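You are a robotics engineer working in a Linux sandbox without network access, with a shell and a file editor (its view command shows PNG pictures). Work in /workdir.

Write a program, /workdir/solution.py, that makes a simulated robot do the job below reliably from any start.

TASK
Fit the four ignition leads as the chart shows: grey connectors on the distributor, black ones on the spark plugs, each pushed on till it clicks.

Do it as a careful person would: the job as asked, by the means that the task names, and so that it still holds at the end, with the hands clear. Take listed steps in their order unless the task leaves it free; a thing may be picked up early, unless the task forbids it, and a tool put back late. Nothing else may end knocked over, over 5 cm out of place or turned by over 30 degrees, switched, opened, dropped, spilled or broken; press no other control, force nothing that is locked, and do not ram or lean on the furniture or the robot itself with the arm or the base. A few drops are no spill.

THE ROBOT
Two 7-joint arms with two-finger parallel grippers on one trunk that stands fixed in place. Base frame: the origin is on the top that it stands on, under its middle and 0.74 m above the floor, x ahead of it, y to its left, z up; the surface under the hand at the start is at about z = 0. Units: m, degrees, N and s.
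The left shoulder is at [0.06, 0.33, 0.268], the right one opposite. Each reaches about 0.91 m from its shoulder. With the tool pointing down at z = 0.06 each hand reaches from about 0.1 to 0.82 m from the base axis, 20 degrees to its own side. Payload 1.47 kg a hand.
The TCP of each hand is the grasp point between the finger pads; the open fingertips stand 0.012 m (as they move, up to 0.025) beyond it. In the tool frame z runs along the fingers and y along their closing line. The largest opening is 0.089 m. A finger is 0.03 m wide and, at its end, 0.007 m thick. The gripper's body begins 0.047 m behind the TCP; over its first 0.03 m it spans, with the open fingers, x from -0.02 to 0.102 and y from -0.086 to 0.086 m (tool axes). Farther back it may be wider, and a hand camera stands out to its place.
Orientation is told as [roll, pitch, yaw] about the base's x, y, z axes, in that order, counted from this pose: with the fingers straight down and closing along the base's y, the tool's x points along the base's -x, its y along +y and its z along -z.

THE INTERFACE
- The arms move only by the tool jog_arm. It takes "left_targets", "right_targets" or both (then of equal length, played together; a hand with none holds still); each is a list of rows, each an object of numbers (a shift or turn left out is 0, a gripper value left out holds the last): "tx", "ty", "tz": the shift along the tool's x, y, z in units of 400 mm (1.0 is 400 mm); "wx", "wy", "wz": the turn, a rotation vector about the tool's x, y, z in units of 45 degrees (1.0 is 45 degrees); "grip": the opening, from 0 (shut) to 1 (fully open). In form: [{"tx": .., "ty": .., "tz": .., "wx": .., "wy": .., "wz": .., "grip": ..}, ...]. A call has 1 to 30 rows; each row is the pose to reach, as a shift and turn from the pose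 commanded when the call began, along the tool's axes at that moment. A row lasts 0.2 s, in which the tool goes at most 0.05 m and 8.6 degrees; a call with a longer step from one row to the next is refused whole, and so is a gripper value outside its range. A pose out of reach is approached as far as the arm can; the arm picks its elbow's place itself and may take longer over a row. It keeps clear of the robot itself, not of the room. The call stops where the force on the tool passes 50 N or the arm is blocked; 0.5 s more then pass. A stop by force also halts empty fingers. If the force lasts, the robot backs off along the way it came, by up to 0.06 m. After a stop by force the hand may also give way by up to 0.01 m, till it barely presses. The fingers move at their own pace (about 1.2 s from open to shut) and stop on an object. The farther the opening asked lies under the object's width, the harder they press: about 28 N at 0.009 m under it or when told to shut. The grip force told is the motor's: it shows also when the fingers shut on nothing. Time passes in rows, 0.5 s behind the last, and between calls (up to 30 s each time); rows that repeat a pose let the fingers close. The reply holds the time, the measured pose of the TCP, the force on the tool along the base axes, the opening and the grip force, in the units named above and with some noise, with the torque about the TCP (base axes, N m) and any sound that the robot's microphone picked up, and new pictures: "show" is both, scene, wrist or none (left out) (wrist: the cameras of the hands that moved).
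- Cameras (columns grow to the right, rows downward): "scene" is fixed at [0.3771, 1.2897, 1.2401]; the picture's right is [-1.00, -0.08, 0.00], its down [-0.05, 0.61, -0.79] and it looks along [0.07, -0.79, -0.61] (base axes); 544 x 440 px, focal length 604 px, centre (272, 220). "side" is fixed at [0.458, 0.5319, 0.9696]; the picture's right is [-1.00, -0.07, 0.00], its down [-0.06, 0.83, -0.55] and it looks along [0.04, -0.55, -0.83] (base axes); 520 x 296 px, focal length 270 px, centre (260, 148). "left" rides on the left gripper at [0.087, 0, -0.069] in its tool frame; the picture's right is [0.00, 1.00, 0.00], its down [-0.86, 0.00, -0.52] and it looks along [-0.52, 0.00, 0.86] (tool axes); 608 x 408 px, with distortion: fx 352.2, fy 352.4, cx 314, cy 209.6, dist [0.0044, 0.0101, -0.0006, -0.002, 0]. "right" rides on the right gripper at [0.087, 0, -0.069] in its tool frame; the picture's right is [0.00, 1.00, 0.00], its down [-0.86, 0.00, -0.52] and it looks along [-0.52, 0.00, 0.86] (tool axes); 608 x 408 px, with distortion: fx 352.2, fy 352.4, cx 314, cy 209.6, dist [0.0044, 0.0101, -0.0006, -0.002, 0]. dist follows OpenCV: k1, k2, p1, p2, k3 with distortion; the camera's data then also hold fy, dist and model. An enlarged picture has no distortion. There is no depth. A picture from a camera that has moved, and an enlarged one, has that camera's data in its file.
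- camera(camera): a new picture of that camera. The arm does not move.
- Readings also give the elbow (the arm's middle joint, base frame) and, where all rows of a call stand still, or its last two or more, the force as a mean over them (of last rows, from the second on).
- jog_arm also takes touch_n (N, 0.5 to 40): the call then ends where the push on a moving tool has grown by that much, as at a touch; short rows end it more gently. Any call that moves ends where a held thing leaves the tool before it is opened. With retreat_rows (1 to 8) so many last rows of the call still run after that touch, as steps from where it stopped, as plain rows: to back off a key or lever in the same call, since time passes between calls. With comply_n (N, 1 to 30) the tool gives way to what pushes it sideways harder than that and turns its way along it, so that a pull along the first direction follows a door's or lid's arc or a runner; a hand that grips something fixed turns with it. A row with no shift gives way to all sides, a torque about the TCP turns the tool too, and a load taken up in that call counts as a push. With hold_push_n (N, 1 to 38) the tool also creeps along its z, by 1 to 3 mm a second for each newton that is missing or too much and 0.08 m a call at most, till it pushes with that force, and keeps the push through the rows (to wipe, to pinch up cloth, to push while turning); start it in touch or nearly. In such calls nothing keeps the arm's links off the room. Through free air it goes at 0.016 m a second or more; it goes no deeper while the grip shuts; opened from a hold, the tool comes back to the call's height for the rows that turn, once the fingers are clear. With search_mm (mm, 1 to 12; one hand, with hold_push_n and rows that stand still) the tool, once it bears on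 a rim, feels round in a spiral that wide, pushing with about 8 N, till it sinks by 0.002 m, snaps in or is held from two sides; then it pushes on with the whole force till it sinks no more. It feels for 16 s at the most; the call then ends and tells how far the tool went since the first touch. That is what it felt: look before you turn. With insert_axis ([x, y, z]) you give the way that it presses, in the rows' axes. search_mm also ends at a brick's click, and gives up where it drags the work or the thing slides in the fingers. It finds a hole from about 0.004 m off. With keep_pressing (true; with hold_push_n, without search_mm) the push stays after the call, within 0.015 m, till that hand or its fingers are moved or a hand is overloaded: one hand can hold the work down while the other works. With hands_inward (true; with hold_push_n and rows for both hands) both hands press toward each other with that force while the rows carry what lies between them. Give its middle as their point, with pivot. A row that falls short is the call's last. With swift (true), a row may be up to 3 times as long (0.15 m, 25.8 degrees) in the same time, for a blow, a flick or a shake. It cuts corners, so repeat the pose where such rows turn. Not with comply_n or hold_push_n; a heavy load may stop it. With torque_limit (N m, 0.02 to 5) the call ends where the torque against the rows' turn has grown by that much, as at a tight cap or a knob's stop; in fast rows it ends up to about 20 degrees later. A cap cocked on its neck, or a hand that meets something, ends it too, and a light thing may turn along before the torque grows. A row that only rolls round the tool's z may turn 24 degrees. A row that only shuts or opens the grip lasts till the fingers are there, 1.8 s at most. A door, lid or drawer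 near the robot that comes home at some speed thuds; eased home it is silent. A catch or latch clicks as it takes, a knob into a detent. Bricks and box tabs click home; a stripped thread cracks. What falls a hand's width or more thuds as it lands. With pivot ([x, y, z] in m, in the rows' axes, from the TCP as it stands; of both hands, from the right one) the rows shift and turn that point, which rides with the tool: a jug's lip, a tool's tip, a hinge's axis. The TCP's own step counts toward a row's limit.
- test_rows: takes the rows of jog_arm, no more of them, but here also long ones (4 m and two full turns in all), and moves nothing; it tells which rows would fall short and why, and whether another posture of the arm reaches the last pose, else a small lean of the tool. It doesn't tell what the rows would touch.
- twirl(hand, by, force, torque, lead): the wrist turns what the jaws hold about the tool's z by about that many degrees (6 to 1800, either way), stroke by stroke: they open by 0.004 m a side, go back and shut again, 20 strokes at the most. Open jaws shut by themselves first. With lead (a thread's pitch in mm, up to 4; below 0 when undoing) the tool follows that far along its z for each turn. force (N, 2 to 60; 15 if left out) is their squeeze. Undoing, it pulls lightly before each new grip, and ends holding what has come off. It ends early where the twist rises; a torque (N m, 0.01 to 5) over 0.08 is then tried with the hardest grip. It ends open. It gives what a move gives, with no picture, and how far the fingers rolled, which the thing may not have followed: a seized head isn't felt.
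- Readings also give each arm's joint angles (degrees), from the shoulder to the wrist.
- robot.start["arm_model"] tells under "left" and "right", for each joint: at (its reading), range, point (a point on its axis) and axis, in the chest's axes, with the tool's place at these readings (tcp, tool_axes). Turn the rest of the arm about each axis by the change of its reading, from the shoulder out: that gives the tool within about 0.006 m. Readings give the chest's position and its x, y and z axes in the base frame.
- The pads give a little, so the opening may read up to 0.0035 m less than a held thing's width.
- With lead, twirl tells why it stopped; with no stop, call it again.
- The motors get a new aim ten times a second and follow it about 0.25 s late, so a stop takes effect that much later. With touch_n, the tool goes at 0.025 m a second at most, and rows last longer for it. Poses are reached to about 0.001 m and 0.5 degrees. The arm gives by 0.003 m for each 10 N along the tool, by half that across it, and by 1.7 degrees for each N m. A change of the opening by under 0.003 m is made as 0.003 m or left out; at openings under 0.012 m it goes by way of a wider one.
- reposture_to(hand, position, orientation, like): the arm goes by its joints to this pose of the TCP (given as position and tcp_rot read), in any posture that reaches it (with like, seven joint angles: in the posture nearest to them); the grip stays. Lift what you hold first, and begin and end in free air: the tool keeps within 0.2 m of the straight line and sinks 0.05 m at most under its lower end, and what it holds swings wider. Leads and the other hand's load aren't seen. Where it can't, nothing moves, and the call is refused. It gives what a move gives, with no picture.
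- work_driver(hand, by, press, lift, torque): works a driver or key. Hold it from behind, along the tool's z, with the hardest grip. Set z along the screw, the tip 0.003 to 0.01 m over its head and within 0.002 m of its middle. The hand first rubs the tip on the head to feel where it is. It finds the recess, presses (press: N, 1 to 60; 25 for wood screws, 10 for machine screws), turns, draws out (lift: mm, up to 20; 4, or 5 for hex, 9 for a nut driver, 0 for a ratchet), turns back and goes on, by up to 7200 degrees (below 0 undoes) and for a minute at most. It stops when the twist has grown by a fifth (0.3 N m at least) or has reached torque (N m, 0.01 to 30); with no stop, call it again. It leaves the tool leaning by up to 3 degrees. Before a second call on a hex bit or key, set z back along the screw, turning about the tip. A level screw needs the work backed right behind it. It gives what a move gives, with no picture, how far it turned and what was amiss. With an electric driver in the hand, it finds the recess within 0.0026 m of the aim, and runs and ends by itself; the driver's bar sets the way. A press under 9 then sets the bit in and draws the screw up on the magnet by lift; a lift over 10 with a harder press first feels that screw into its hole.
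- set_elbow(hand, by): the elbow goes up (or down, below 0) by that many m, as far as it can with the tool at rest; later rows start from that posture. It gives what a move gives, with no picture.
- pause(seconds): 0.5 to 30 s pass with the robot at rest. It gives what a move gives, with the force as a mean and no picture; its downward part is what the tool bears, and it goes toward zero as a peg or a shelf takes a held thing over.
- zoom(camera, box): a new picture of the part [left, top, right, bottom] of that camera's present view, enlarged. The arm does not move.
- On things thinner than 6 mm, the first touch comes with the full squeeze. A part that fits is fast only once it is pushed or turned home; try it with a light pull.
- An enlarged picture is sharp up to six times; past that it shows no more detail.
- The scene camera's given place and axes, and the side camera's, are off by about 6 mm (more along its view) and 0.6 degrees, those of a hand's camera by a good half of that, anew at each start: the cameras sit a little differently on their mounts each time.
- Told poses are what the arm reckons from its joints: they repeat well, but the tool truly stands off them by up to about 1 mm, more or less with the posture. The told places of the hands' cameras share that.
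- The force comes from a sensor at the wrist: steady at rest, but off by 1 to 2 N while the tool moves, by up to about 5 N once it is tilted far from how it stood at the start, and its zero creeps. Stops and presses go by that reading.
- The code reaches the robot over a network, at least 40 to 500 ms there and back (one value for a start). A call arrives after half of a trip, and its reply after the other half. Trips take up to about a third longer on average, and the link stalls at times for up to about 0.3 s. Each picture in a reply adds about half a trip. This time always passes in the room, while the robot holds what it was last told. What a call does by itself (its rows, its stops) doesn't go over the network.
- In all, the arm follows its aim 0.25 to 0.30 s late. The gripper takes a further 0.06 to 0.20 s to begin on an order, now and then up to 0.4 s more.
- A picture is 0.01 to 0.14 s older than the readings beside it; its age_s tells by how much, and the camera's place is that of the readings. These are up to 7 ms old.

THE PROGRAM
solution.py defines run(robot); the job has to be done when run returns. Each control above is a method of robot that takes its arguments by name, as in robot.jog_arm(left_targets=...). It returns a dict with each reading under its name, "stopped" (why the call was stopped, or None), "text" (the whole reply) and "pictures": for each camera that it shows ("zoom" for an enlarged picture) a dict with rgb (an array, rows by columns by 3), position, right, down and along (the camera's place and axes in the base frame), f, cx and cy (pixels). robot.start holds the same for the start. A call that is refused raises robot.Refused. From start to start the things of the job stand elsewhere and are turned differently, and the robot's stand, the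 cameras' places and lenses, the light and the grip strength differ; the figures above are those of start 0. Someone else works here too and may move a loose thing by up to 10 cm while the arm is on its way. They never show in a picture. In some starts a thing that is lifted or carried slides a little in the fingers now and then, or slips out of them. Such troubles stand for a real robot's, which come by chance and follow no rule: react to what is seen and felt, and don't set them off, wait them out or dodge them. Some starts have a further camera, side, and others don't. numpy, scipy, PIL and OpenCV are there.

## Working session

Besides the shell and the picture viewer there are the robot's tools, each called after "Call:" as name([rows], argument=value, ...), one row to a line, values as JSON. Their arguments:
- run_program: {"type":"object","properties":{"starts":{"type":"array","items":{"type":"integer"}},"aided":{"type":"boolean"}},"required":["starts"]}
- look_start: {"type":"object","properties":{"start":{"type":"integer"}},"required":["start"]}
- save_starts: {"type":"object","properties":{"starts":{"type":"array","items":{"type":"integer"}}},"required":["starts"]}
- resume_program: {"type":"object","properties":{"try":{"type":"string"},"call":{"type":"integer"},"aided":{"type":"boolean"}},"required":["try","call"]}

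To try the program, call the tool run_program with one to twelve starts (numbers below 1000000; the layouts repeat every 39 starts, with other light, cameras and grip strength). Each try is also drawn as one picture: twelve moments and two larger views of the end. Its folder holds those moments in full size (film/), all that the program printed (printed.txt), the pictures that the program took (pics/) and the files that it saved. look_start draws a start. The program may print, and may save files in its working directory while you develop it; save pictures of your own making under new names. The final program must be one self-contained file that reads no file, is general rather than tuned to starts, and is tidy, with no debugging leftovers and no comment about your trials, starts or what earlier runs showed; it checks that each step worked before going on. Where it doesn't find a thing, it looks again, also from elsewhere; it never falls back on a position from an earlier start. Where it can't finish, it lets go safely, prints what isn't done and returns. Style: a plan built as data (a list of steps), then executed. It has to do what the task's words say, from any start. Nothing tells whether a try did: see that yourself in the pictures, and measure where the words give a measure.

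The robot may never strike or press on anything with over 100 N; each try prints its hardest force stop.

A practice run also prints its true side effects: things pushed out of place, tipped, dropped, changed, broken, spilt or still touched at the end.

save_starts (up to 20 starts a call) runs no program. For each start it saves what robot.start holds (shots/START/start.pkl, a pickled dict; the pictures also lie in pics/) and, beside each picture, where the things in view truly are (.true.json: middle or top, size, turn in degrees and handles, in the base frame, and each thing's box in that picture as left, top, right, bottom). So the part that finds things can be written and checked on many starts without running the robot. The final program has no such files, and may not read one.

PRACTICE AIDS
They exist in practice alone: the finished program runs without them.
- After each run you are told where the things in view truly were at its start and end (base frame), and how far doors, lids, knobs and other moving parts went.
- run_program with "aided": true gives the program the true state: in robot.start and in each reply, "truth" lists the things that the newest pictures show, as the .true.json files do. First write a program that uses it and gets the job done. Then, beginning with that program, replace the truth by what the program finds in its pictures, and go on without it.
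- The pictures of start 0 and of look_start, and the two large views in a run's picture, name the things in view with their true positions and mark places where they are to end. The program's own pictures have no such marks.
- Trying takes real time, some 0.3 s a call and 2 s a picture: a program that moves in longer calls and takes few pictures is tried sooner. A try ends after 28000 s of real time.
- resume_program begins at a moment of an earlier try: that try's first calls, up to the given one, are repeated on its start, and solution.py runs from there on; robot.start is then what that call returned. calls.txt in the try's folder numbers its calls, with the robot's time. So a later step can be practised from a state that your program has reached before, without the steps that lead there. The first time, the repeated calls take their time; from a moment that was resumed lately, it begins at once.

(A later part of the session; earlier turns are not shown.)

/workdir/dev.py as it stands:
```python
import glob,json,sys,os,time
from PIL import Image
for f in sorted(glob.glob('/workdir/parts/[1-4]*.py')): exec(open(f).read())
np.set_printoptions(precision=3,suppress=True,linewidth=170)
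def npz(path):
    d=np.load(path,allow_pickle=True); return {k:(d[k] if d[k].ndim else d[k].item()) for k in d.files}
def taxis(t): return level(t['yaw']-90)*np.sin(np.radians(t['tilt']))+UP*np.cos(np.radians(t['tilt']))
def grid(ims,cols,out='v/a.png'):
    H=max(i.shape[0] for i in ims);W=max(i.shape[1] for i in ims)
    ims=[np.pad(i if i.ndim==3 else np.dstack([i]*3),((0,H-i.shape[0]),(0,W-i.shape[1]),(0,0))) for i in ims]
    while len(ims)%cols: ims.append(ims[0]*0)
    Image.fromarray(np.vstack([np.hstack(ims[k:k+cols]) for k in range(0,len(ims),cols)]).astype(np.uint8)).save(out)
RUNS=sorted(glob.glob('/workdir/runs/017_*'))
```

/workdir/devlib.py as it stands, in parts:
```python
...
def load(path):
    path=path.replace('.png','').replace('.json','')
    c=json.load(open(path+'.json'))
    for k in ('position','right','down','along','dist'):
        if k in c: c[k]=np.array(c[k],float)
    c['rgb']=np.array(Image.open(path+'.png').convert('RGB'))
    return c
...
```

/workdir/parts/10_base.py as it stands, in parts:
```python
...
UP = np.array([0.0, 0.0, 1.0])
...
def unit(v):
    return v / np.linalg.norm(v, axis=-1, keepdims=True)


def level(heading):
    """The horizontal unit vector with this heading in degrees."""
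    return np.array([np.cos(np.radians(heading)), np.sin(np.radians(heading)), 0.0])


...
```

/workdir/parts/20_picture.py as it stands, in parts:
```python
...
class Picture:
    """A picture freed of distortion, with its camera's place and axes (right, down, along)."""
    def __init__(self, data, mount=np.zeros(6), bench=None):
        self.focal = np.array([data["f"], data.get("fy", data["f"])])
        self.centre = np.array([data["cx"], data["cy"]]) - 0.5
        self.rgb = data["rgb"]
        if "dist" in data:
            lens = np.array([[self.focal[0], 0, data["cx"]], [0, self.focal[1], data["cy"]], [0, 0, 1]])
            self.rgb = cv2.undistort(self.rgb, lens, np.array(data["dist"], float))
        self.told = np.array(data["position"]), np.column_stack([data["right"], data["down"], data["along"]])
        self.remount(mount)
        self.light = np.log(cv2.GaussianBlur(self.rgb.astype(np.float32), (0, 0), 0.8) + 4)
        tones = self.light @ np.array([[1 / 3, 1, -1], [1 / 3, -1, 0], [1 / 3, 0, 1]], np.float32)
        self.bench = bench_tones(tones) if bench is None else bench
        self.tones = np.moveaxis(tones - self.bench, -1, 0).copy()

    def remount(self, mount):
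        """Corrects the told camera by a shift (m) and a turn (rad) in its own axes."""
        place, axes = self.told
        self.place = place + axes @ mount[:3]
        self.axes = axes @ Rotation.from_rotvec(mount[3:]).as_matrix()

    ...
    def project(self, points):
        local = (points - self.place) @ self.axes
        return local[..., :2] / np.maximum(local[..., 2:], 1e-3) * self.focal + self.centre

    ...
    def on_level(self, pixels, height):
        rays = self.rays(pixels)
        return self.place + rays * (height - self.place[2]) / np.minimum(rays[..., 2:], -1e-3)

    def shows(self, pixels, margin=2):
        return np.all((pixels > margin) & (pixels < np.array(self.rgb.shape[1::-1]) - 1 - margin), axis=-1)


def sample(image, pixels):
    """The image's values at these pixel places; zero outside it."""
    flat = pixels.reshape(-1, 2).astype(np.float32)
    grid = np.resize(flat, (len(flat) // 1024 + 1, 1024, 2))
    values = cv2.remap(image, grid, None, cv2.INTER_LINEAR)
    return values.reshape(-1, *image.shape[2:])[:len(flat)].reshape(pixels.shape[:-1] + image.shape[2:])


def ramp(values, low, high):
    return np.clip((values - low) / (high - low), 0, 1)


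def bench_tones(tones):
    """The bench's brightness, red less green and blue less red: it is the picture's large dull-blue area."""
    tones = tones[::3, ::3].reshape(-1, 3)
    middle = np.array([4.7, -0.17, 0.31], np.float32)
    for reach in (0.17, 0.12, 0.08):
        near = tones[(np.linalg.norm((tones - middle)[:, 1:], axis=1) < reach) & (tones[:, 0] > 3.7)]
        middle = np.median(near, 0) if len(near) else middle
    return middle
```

View /workdir/v/a.png

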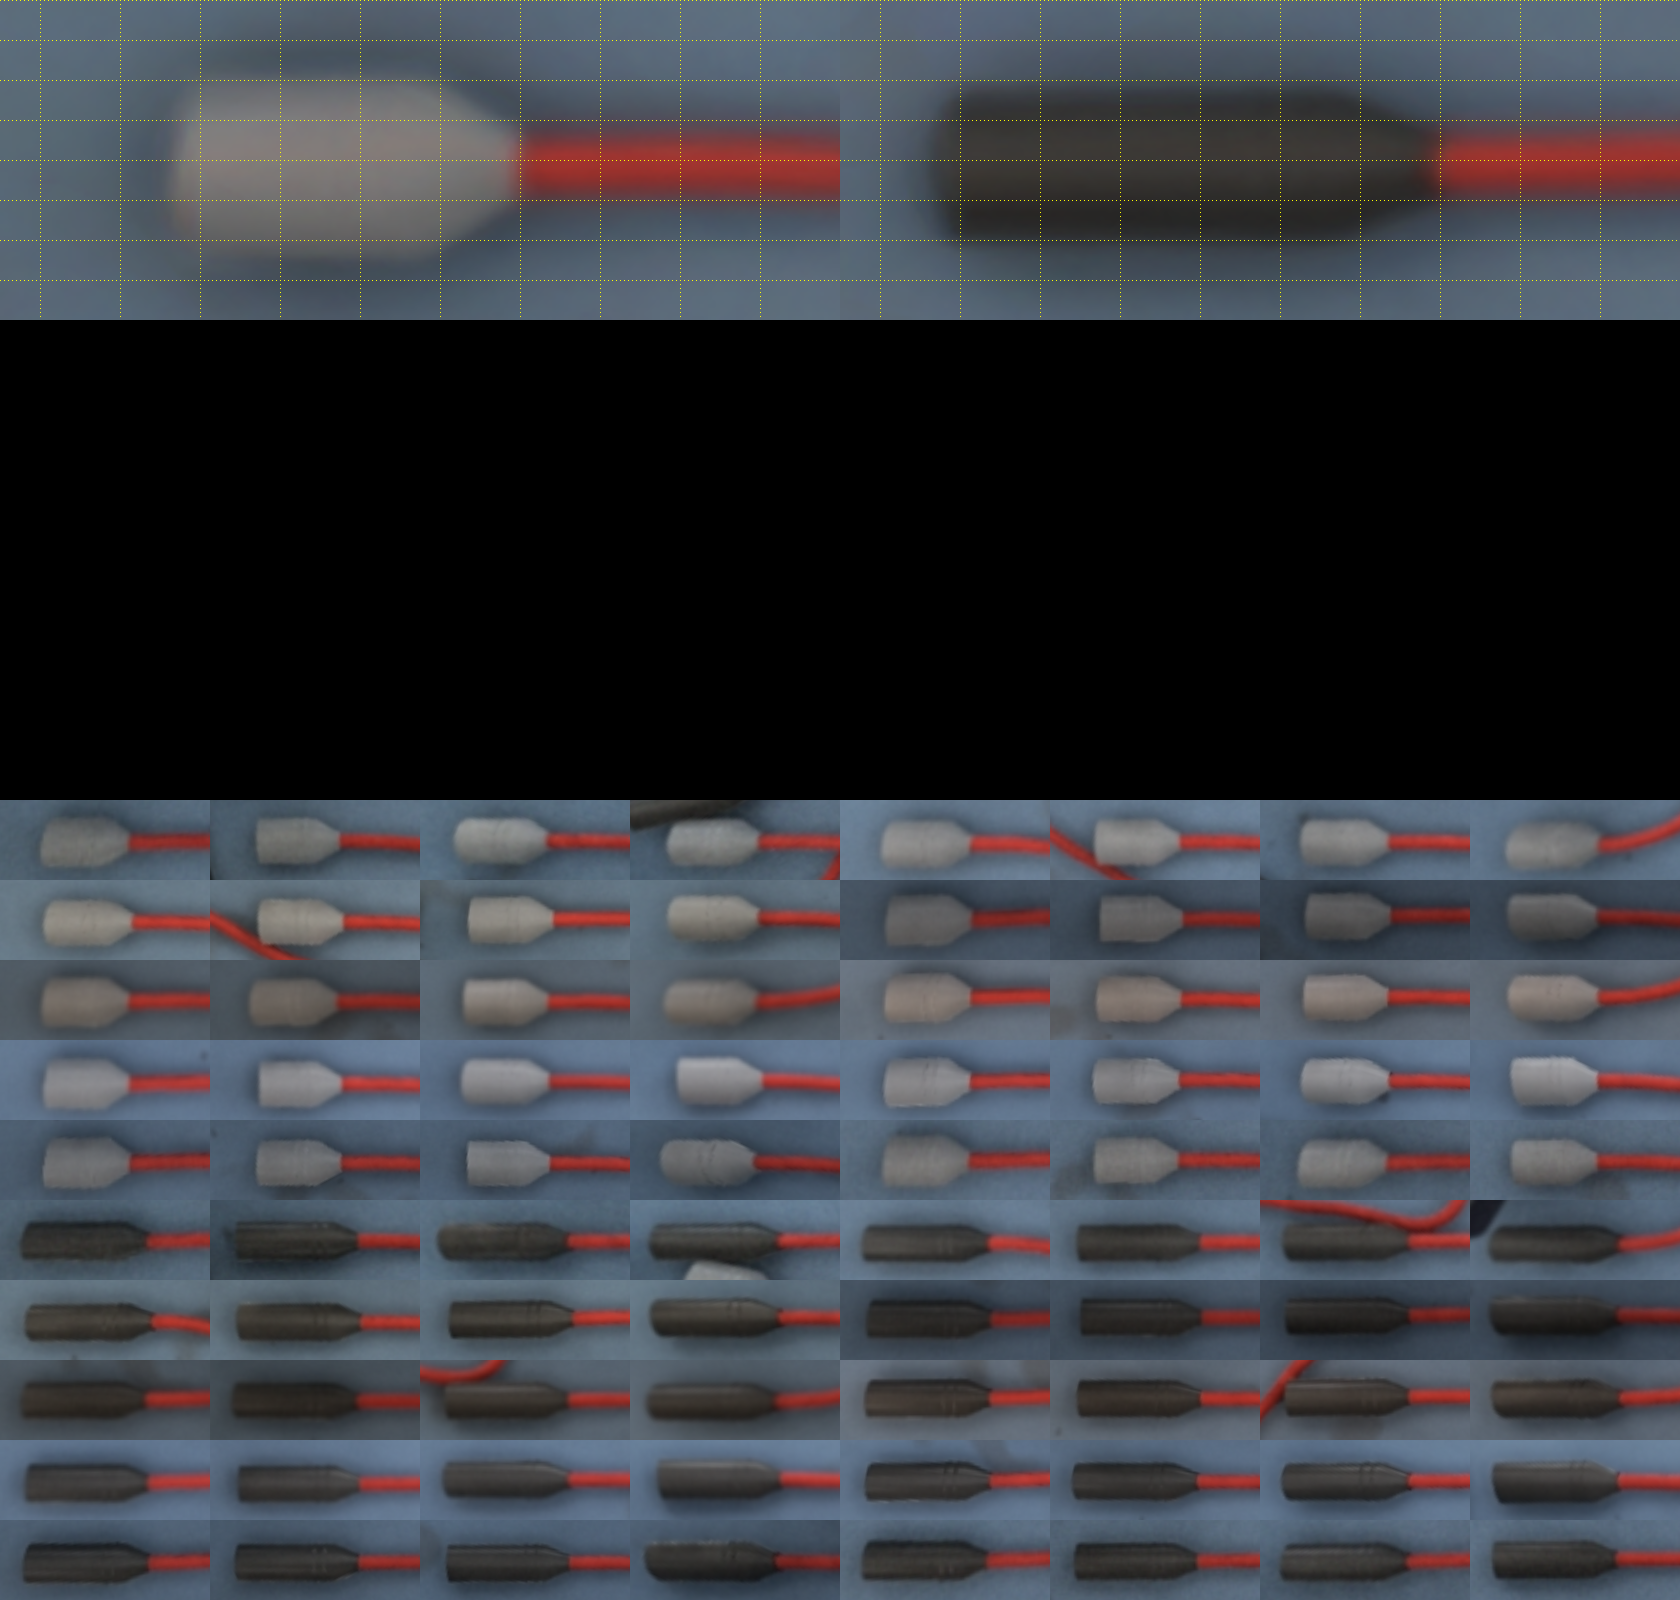

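```bash
cd /workdir && cat > t2.py <<'EOF'
from dev import *
import pickle
CAL=pickle.load(open('cal.pkl','rb'))
f=lambda v:'(%5.2f %5.2f %5.2f)'%tuple(v)
for r in RUNS:
    log=json.load(open(r+'/log.json')); out={'grey':[],'black':[],'red':[]}; b=[]
    for nm in('over_right','over_left'):
        p=Picture(npz(r+f'/{nm}.npz'),CAL[r,'right'][1]); T=np.moveaxis(p.tones,0,-1).copy(); b.append(p.bench)
        for t in log[nm]['truth']:
            if 'conn' in t['name']:
                c=np.array(t['centre']);a=taxis(t);w=np.cross(a,UP)
                if not p.shows(p.project(c),40): continue
                out[t['name'].split()[1]].append(np.median(sample(T,p.project(c+a*np.linspace(-.012,.005,9)[:,None,None]+w*np.linspace(-.004,.004,5)[:,None])).reshape(-1,3),0))
                out['red'].append(sample(T,p.project(c+a*(t['size'][2]/2+.006))[None])[0])
    print(r[-2:],'bench',f(b[0]),f(b[1]),*[k+f(np.min(v,0))+f(np.max(v,0)) for k,v in out.items()])
    print('      ',*[f(Picture(npz(r+f'/{n}.npz')).bench) for n in('survey_right0','survey_right1','first_left','survey_left0','survey_left1')])
EOF
python t2.py
```

```text
39 bench ( 4.70 -0.20  0.35) ( 4.83 -0.21  0.36) grey( 0.03  0.19 -0.37)( 0.10  0.19 -0.33) black(-0.79  0.21 -0.44)(-0.56  0.22 -0.41) red(-0.50  1.18 -1.65)(-0.35  1.34 -1.40)
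       ( 4.75 -0.20  0.35) ( 4.71 -0.20  0.35) ( 4.67 -0.20  0.35) ( 4.76 -0.20  0.35) ( 4.70 -0.20  0.36)
40 bench ( 4.87 -0.19  0.34) ( 4.81 -0.19  0.35) grey( 0.01  0.19 -0.36)( 0.10  0.19 -0.34) black(-0.81  0.21 -0.42)(-0.60  0.22 -0.40) red(-0.42  1.05 -1.51)(-0.31  1.24 -1.23)
       ( 4.74 -0.19  0.35) ( 4.94 -0.18  0.33) ( 4.79 -0.15  0.29) ( 4.70 -0.16  0.29) ( 4.64 -0.17  0.31)
41 bench ( 4.86 -0.16  0.26) ( 4.79 -0.17  0.27) grey( 0.05  0.19 -0.36)( 0.17  0.19 -0.34) black(-0.81  0.21 -0.43)(-0.64  0.22 -0.41) red(-0.62  1.20 -1.53)(-0.34  1.25 -1.45)
       ( 4.65 -0.18  0.29) ( 4.73 -0.16  0.27) ( 4.86 -0.17  0.29) ( 4.92 -0.18  0.29) ( 4.91 -0.18  0.29)
42 bench ( 4.47 -0.17  0.33) ( 4.36 -0.18  0.35) grey( 0.04  0.18 -0.36)( 0.13  0.19 -0.33) black(-0.78  0.22 -0.44)(-0.68  0.23 -0.42) red(-0.57  1.01 -1.52)(-0.38  1.27 -1.15)
       ( 4.40 -0.18  0.34) ( 4.41 -0.18  0.34) ( 4.58 -0.22  0.39) ( 4.59 -0.22  0.39) ( 4.58 -0.22  0.40)
43 bench ( 4.55 -0.13  0.23) ( 4.66 -0.13  0.24) grey( 0.09  0.18 -0.35)( 0.19  0.19 -0.35) black(-0.82  0.22 -0.44)(-0.59  0.22 -0.42) red(-0.46  1.18 -1.52)(-0.23  1.27 -1.41)
       ( 4.48 -0.14  0.25) ( 4.49 -0.13  0.23) ( 4.64 -0.04  0.12) ( 4.08 -0.18  0.46) ( 4.00 -0.18  0.47)
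44 bench ( 4.76 -0.11  0.21) ( 4.74 -0.11  0.23) grey( 0.05  0.18 -0.36)( 0.10  0.19 -0.34) black(-0.80  0.21 -0.44)(-0.69  0.22 -0.41) red(-0.53  1.14 -1.54)(-0.38  1.28 -1.38)
       ( 4.58 -0.12  0.23) ( 4.65 -0.11  0.23) ( 4.74 -0.15  0.28) ( 4.75 -0.15  0.29) ( 4.72 -0.16  0.29)
45 bench ( 4.81 -0.18  0.36) ( 4.86 -0.19  0.37) grey( 0.10  0.18 -0.35)( 0.16  0.20 -0.33) black(-0.69  0.21 -0.41)(-0.60  0.22 -0.39) red(-0.49  1.06 -1.49)(-0.22  1.25 -1.23)
       ( 4.81 -0.19  0.37) ( 4.90 -0.18  0.36) ( 4.71 -0.23  0.41) ( 4.76 -0.23  0.40) ( 4.69 -0.23  0.41)
46 bench ( 4.81 -0.18  0.36) ( 4.84 -0.19  0.36) grey( 0.06  0.19 -0.35)( 0.12  0.20 -0.34) black(-0.79  0.21 -0.41)(-0.61  0.22 -0.40) red(-0.43  1.22 -1.55)(-0.38  1.28 -1.46)
       ( 4.71 -0.20  0.38) ( 4.75 -0.19  0.36) ( 4.88 -0.22  0.42) ( 4.83 -0.22  0.42) ( 4.88 -0.23  0.42)
47 bench ( 4.66 -0.19  0.37) ( 4.65 -0.20  0.39) grey( 0.05  0.18 -0.35)( 0.15  0.19 -0.32) black(-0.67  0.20 -0.44)(-0.57  0.22 -0.38) red(-0.61  1.18 -1.48)(-0.28  1.24 -1.40)
       ( 4.52 -0.21  0.40) ( 4.57 -0.20  0.38) ( 4.76 -0.12  0.26) ( 4.61 -0.12  0.26) ( 4.75 -0.12  0.27)
48 bench ( 4.73 -0.18  0.34) ( 4.70 -0.18  0.34) grey( 0.07  0.18 -0.35)( 0.13  0.19 -0.33) black(-0.75  0.20 -0.42)(-0.53  0.22 -0.40) red(-0.49  1.20 -1.58)(-0.37  1.28 -1.44)
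       ( 4.53 -0.19  0.35) ( 4.67 -0.18  0.33) ( 4.75 -0.18  0.35) ( 4.76 -0.19  0.36) ( 4.72 -0.19  0.36)
49 bench ( 4.98 -0.20  0.34) ( 5.12 -0.20  0.34) grey( 0.07  0.19 -0.34)( 0.11  0.19 -0.33) black(-0.69  0.21 -0.39)(-0.51  0.22 -0.38) red(-0.50  0.01 -1.43)(-0.22  1.21 -0.01)
       ( 4.91 -0.21  0.36) ( 5.07 -0.20  0.34) ( 5.01 -0.19  0.33) ( 5.01 -0.19  0.33) ( 5.00 -0.19  0.33)
50 bench ( 4.52 -0.20  0.36) ( 4.57 -0.20  0.37) grey( 0.02  0.19 -0.36)( 0.14  0.19 -0.34) black(-0.72  0.21 -0.42)(-0.57  0.22 -0.41) red(-0.51  1.21 -1.55)(-0.33  1.29 -1.43)
       ( 4.37 -0.22  0.39) ( 4.43 -0.20  0.37) ( 4.71 -0.18  0.32) ( 4.70 -0.19  0.33) ( 4.69 -0.19  0.34)
```

```bash
cd /workdir && python - <<'EOF'
s=open('/workdir/parts/20_picture.py').read()
i=s.index('def bench_tones')
s=s[:i]+'''def bench_tones(tones):
    """The bench's brightness, red less green and blue less red: it is the picture's large dull-blue area."""
    tones = tones[tones[..., 0] > 3.6]
    counts, warm, blue = np.histogram2d(tones[:, 1], tones[:, 2], (20, 28), ((-0.4, 0), (0.04, 0.6)))
    row, column = np.unravel_index(np.argmax(cv2.GaussianBlur(counts, (0, 0), 1)), counts.shape)
    near = tones[np.hypot(tones[:, 1] - warm[row] - 0.01, tones[:, 2] - blue[column] - 0.01) < 0.08]
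    return np.median(near, 0) if len(near) else np.array([4.7, -0.18, 0.33], np.float32)
'''
open('/workdir/parts/20_picture.py','w').write(s)
EOF
cat > parts/40_connector.py <<'EOF'


# ---------------------------------------------------------------- the connectors

Kind = namedtuple("Kind", "name radius half shoulder brightness")
Connector = namedtuple("Connector", "kind centre axis score")  # the axis points from the mouth to the cable
GREY = Kind("grey", 0.010, 0.020, 0.008, (-0.75, -0.45, 0.5, 0.9))
BLACK = Kind("black", 0.009, 0.030, 0.018, (-9.0, -8.0, -0.35, -0.1))
CABLE_RADIUS = 0.0035


def redness(picture):
    return ramp(picture.tones[1], 0.55, 0.95)


def likeness(picture, kind):
    """How much each pixel looks like this kind of connector."""
    bright, warm, blue = picture.tones
    return (ramp(-np.hypot(warm - 0.2, blue + 0.38), -0.3, -0.16)
            * ramp(bright, *kind.brightness[:2]) * (1 - ramp(bright, *kind.brightness[2:])))


class Matcher:
    """Scores guesses of a connector's centre and axis against pictures."""

    def __init__(self, kind, pictures):
        self.kind = kind
        self.views = [(picture, likeness(picture, kind), redness(picture)) for picture in pictures]
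        radius, half, shoulder = kind.radius, kind.half, kind.shoulder
        # Model points are (along the axis, sideways in the picture, round the mouth's visible rim).
        self.body = np.array([(s, side * radius, 0) for s in np.linspace(0.003 - half, shoulder, 5) for side in (-0.5, 0, 0.5)]
                             + [(half - 0.007, 0, 0), (half - 0.004, 0, 0)])
        self.cable = np.array([(half + s, side * 0.002, 0) for s in (0.002, 0.004, 0.008, 0.012) for side in (-1, 1)])
        sides = [(s, side * np.interp(s, [shoulder, half], [radius, 0.004]), 0, 0.4 * (s > shoulder), side, 0)
                 for s in np.linspace(0.002 - half, half - 0.003, 9) for side in (-1, 1)]
        rim = [(-half, radius * np.cos(a), radius * np.sin(a), -1, np.cos(a), np.sin(a)) for a in np.radians([40, 65, 90, 115, 140])]
        exit_ = [(half, side * 0.0015, 0, 1, 0, 0) for side in (-1, 0, 1)]
        stub = [(half + s, side * CABLE_RADIUS, 0, 0, side, 0) for s in (0.003, 0.007) for side in (-1, 1)]
        self.outline = np.array(sides + rim + exit_ + stub)

    def spread_out(self, picture, centres, axes, points):
        sight = unit(centres - picture.place)
        sideways = unit(np.cross(axes, sight))
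        rim = np.cross(sideways, axes) * -np.sign(np.sum(axes * sight, -1, keepdims=True) + 1e-9)
        return picture.project(centres[:, None] + points @ np.stack([axes, sideways, -rim], 1))

    def rough(self, centres, axes):
        """Whether the body has its colour and the red cable comes out of its end, in the worst picture."""
        return np.min([sample(like, self.spread_out(picture, centres, axes, self.body[1::3])).mean(1)
                       * sample(red, self.spread_out(picture, centres, axes, self.cable[::3])).mean(1)
                       for picture, like, red in self.views], 0)

    def fine(self, centres, axes):
        """The same, and whether the outline stands out all round; near 1 for a good match."""
        total = 0
        for picture, like, red in self.views:
            place = lambda points: self.spread_out(picture, centres, axes, points)
            edge = place(self.outline[:, :3])
            across = unit(place(self.outline[:, :3] + 0.001 * self.outline[:, 3:]) - edge + 1e-9) * picture.blur
            step = np.linalg.norm(sample(picture.light, edge - across) - sample(picture.light, edge + across), axis=-1)
            total += (0.3 * sample(like, place(self.body)).mean(1) + 0.2 * sample(red, place(self.cable)).mean(1)
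                      + 0.7 * np.mean(step / (step + 0.25), 1))
        return total / len(self.views)

    def refine(self, centre, axis, shifts, swings, cost):
        """Climbs to the best match nearby, shifting and swinging only along the given vectors."""
        chance = np.random.default_rng(0)
        for size in 0.75 ** np.arange(12):
            centres = centre + size * chance.normal(size=(160, len(shifts))) @ shifts
            axes = unit(axis + np.cross(size * chance.normal(size=(160, len(swings))) @ swings, axis))
            best = np.argsort(cost(centres, axes) - self.fine(centres, axes))[:8]
            centre, axis = centres[best].mean(0), unit(axes[best].mean(0))
        return Connector(self.kind, centre, axis, float(self.fine(centre[None], axis[None])[0] - cost(centre, axis)))

    def search(self, exits, axes, shifts, swings, cost, count):
        """Tries each axis at each place where the cable may come out; gives the distinct matches, best first."""
        centres = (exits[:, None] - axes * (self.kind.half + 0.001)).reshape(-1, 3)
        axes = np.tile(axes, (len(exits), 1))
        likely = np.argsort(-self.rough(centres, axes))[:4000] if len(exits) else []
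        centres, axes, found = centres[likely], axes[likely], []
        scores = self.fine(centres, axes) - cost(centres, axes) if len(centres) else np.zeros(1)
        while len(found) < count and scores.max() > 0.45:
            best = np.argmax(scores)
            found.append(self.refine(centres[best], axes[best], shifts, swings, cost))
            scores[np.linalg.norm(centres - centres[best], axis=1) < 0.012] = 0
        found.sort(key=lambda match: -match.score)
        return [match for rank, match in enumerate(found)
                if all(np.linalg.norm(match.centre - other.centre) > 0.012 for other in found[:rank])]


def cable_ends(picture, kind, stride):
    """Red pixels next to the colour of this kind of connector."""
    near = cv2.dilate(cv2.blur(likeness(picture, kind), (3, 3)), np.ones((9, 9)))
    return np.argwhere((redness(picture) * near)[::stride, ::stride] > 0.4)[:, ::-1] * float(stride)


def find_lying(picture, kind):
    """The connectors of this kind that the picture shows lying on the bench."""
    exits = picture.on_level(cable_ends(picture, kind, 2), kind.radius)
    return Matcher(kind, [picture]).search(exits, np.array([level(heading) for heading in range(0, 360, 10)]),
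                                           0.002 * np.eye(3)[:2], 0.08 * UP[None], lambda centres, axes: 0, 8)
EOF
sed -i '1i from collections import namedtuple\n' parts/10_base.py
python - <<'EOF'
s=open('/workdir/parts/20_picture.py').read()
s=s.replace('''        self.remount(mount)
''','''        self.remount(mount)
        self.blur = 1.3
''')
open('/workdir/parts/20_picture.py','w').write(s)
EOF
cat > t8.py <<'EOF'
from dev import *
import pickle
CAL=pickle.load(open('cal.pkl','rb')); ims=[]
for r in RUNS:
    log=json.load(open(r+'/log.json'))
    T=[t for nm in log if nm!='layout' for t in log[nm]['truth'] or [] if 'conn' in t['name']]
    for nm in('over_right','over_left'):
        p=Picture(npz(r+f'/{nm}.npz'),CAL[r,'right'][1]); im=p.rgb.copy(); t0=time.time(); o=[]
        for k in(GREY,BLACK):
            for m in find_lying(p,k):
                t=min((t for t in T if k.name in t['name']),key=lambda t:np.linalg.norm(t['centre']-m.centre))
                d=np.linalg.norm(t['centre']-m.centre)*1000; a=np.degrees(np.arccos(min(1,taxis(t)@m.axis)))
                o.append(f"{k.name[0]}{m.score:.2f}"+(f"({d:.1f},{a:.0f})" if d<10 else '(X)'))
                if m.score>.55:
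                    q=p.project(m.centre+np.outer([-k.half,k.half],m.axis)).round().astype(int); cv2.line(im,tuple(q[0]),tuple(q[1]),(0,255,0) if k is GREY else (255,255,0)); cv2.putText(im,f'{m.score:.2f}',tuple(q[0]),0,.4,(255,255,255))
        print(r[-2:],nm[5],*o,round(time.time()-t0,1)); ims.append(cv2.resize(im,None,fx=.75,fy=.75,interpolation=cv2.INTER_AREA))
grid(ims,4)
EOF
python t8.py
```

```text
39 r g0.95(0.2,0) g0.92(1.2,1) g0.83(X) g0.79(X) g0.74(X) g0.68(X) b1.00(1.1,0) b0.94(1.0,1) b0.75(X) b0.70(X) b0.64(X) b0.60(X) b0.59(X) 0.4
39 l g0.99(1.7,2) g0.96(0.9,1) g0.77(X) g0.71(X) g0.67(X) b0.98(1.6,1) b0.96(0.8,0) b0.80(X) b0.77(X) b0.69(X) b0.68(X) b0.66(X) b0.66(X) 0.4
40 r g0.95(1.2,1) g0.90(1.6,1) g0.71(X) g0.67(X) b1.01(1.2,0) b1.00(1.5,0) b0.76(X) b0.64(X) b0.61(X) b0.54(X) 0.4
40 l g0.94(0.9,0) g0.88(2.5,1) g0.77(X) g0.68(X) b1.00(1.6,1) b0.98(1.4,1) b0.82(X) b0.82(X) b0.77(X) b0.73(X) 0.4
41 r g0.97(2.0,0) g0.93(2.0,0) g0.80(X) g0.70(X) g0.70(X) g0.70(X) b1.02(1.4,0) b1.01(1.2,0) b0.82(X) b0.76(X) b0.74(X) b0.68(X) 0.4
41 l g0.96(1.5,0) g0.93(2.0,2) g0.82(X) g0.80(X) g0.78(X) g0.72(X) g0.72(X) b1.03(1.5,1) b0.99(1.6,0) b0.78(X) b0.78(X) b0.75(X) b0.73(X) b0.70(X) 0.3
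42 r g0.97(1.1,0) g0.93(1.0,1) g0.77(X) g0.77(X) g0.74(X) g0.72(X) g0.68(X) b1.01(1.1,1) b0.99(2.0,1) b0.74(X) b0.64(X) b0.61(X) b0.58(X) b0.56(X) 0.4
42 l g0.97(2.1,0) g0.96(2.6,2) g0.75(X) g0.75(X) g0.73(X) g0.69(X) b0.99(2.7,0) b0.94(1.7,2) b0.72(X) b0.72(X) b0.66(X) b0.65(X) b0.65(X) 0.4
43 r g0.94(1.5,1) g0.92(1.0,1) g0.85(X) g0.71(X) g0.69(X) g0.65(X) b0.99(1.2,1) b0.98(2.1,0) b0.75(X) b0.72(X) b0.68(X) b0.62(X) 0.4
43 l g0.95(1.1,1) g0.89(1.3,0) g0.77(X) g0.74(X) g0.72(X) g0.69(X) b0.96(0.8,1) b0.96(1.4,1) b0.80(X) b0.76(X) b0.74(X) b0.71(X) b0.70(X) 0.4
44 r g0.94(0.8,0) g0.91(1.5,1) g0.71(X) g0.70(X) g0.70(X) g0.66(X) b1.03(1.0,0) b1.01(1.3,0) b0.81(X) b0.78(X) b0.70(X) b0.66(X) 0.4
44 l g0.95(2.2,1) g0.94(1.7,0) g0.77(X) g0.76(X) g0.74(X) g0.72(X) g0.70(X) b1.01(0.7,1) b0.99(1.5,0) b0.76(X) b0.71(X) b0.69(X) 0.4
45 r g0.94(2.5,2) g0.92(1.9,1) g0.77(X) g0.75(X) g0.68(X) b1.00(1.3,0) b0.99(1.6,0) b0.65(X) b0.56(X) b0.50(X) 0.3
45 l g0.94(0.3,1) g0.94(1.5,2) g0.76(X) g0.74(X) g0.72(X) g0.67(X) b0.98(0.8,1) b0.94(0.5,0) b0.77(X) b0.73(X) b0.71(X) b0.70(X) 0.4
46 r g0.96(0.3,1) g0.94(1.4,2) g0.82(X) g0.77(X) g0.73(X) g0.68(X) g0.68(X) g0.67(X) b1.03(1.3,0) b1.02(0.3,1) b0.84(X) b0.72(X) b0.63(X) b0.58(X) b0.58(X) 0.3
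46 l g0.97(0.3,1) g0.97(0.6,1) g0.78(X) g0.76(X) g0.72(X) g0.65(X) b1.01(0.8,0) b1.00(1.7,1) b0.78(X) b0.73(X) b0.72(X) b0.70(X) b0.67(X) 0.3
47 r g0.97(1.4,0) g0.95(1.4,1) g0.76(X) g0.76(X) g0.74(X) g0.71(X) b1.02(1.3,0) b1.01(1.2,0) b0.83(X) b0.76(X) b0.69(X) b0.67(X) b0.62(X) b0.56(X) 0.4
47 l g0.97(1.4,0) g0.95(2.1,2) g0.81(X) g0.72(X) g0.71(X) g0.71(X) g0.70(X) b1.01(1.2,0) b1.01(2.3,0) b0.84(X) b0.79(X) b0.76(X) b0.72(X) b0.70(X) 0.3
48 r g0.95(0.8,1) g0.91(0.6,1) g0.73(X) g0.72(X) g0.72(X) b1.03(1.3,0) b1.03(1.3,0) b0.84(X) b0.59(X) b0.53(X) b0.52(X) 0.4
48 l g0.95(1.9,0) g0.94(1.3,2) g0.82(X) g0.73(X) g0.66(X) b1.01(1.7,0) b1.00(1.3,0) b0.86(X) b0.83(X) b0.79(X) 0.4
49 r g0.98(2.3,179) g0.93(1.2,0) g0.79(X) g0.75(X) g0.69(X) g0.67(X) g0.63(X) b1.04(2.0,0) b1.03(2.6,171) b0.84(X) b0.81(X) b0.70(X) b0.69(X) 0.4
49 l g0.98(0.9,2) g0.95(1.3,1) g0.83(X) g0.80(X) g0.77(X) b1.02(1.5,2) b1.01(1.2,0) b0.84(X) b0.71(X) b0.70(X) b0.70(X) 0.3
50 r g0.92(1.0,1) g0.92(1.8,1) g0.75(X) g0.71(X) g0.70(X) g0.66(X) b1.01(1.0,0) b0.99(1.6,2) b0.78(X) 0.3
50 l g0.95(1.7,0) g0.93(1.9,3) g0.77(X) g0.73(X) g0.68(X) g0.68(X) b1.01(1.9,0) b0.99(0.8,0) b0.77(X) b0.75(X) b0.69(X) b0.63(X) 0.4
```

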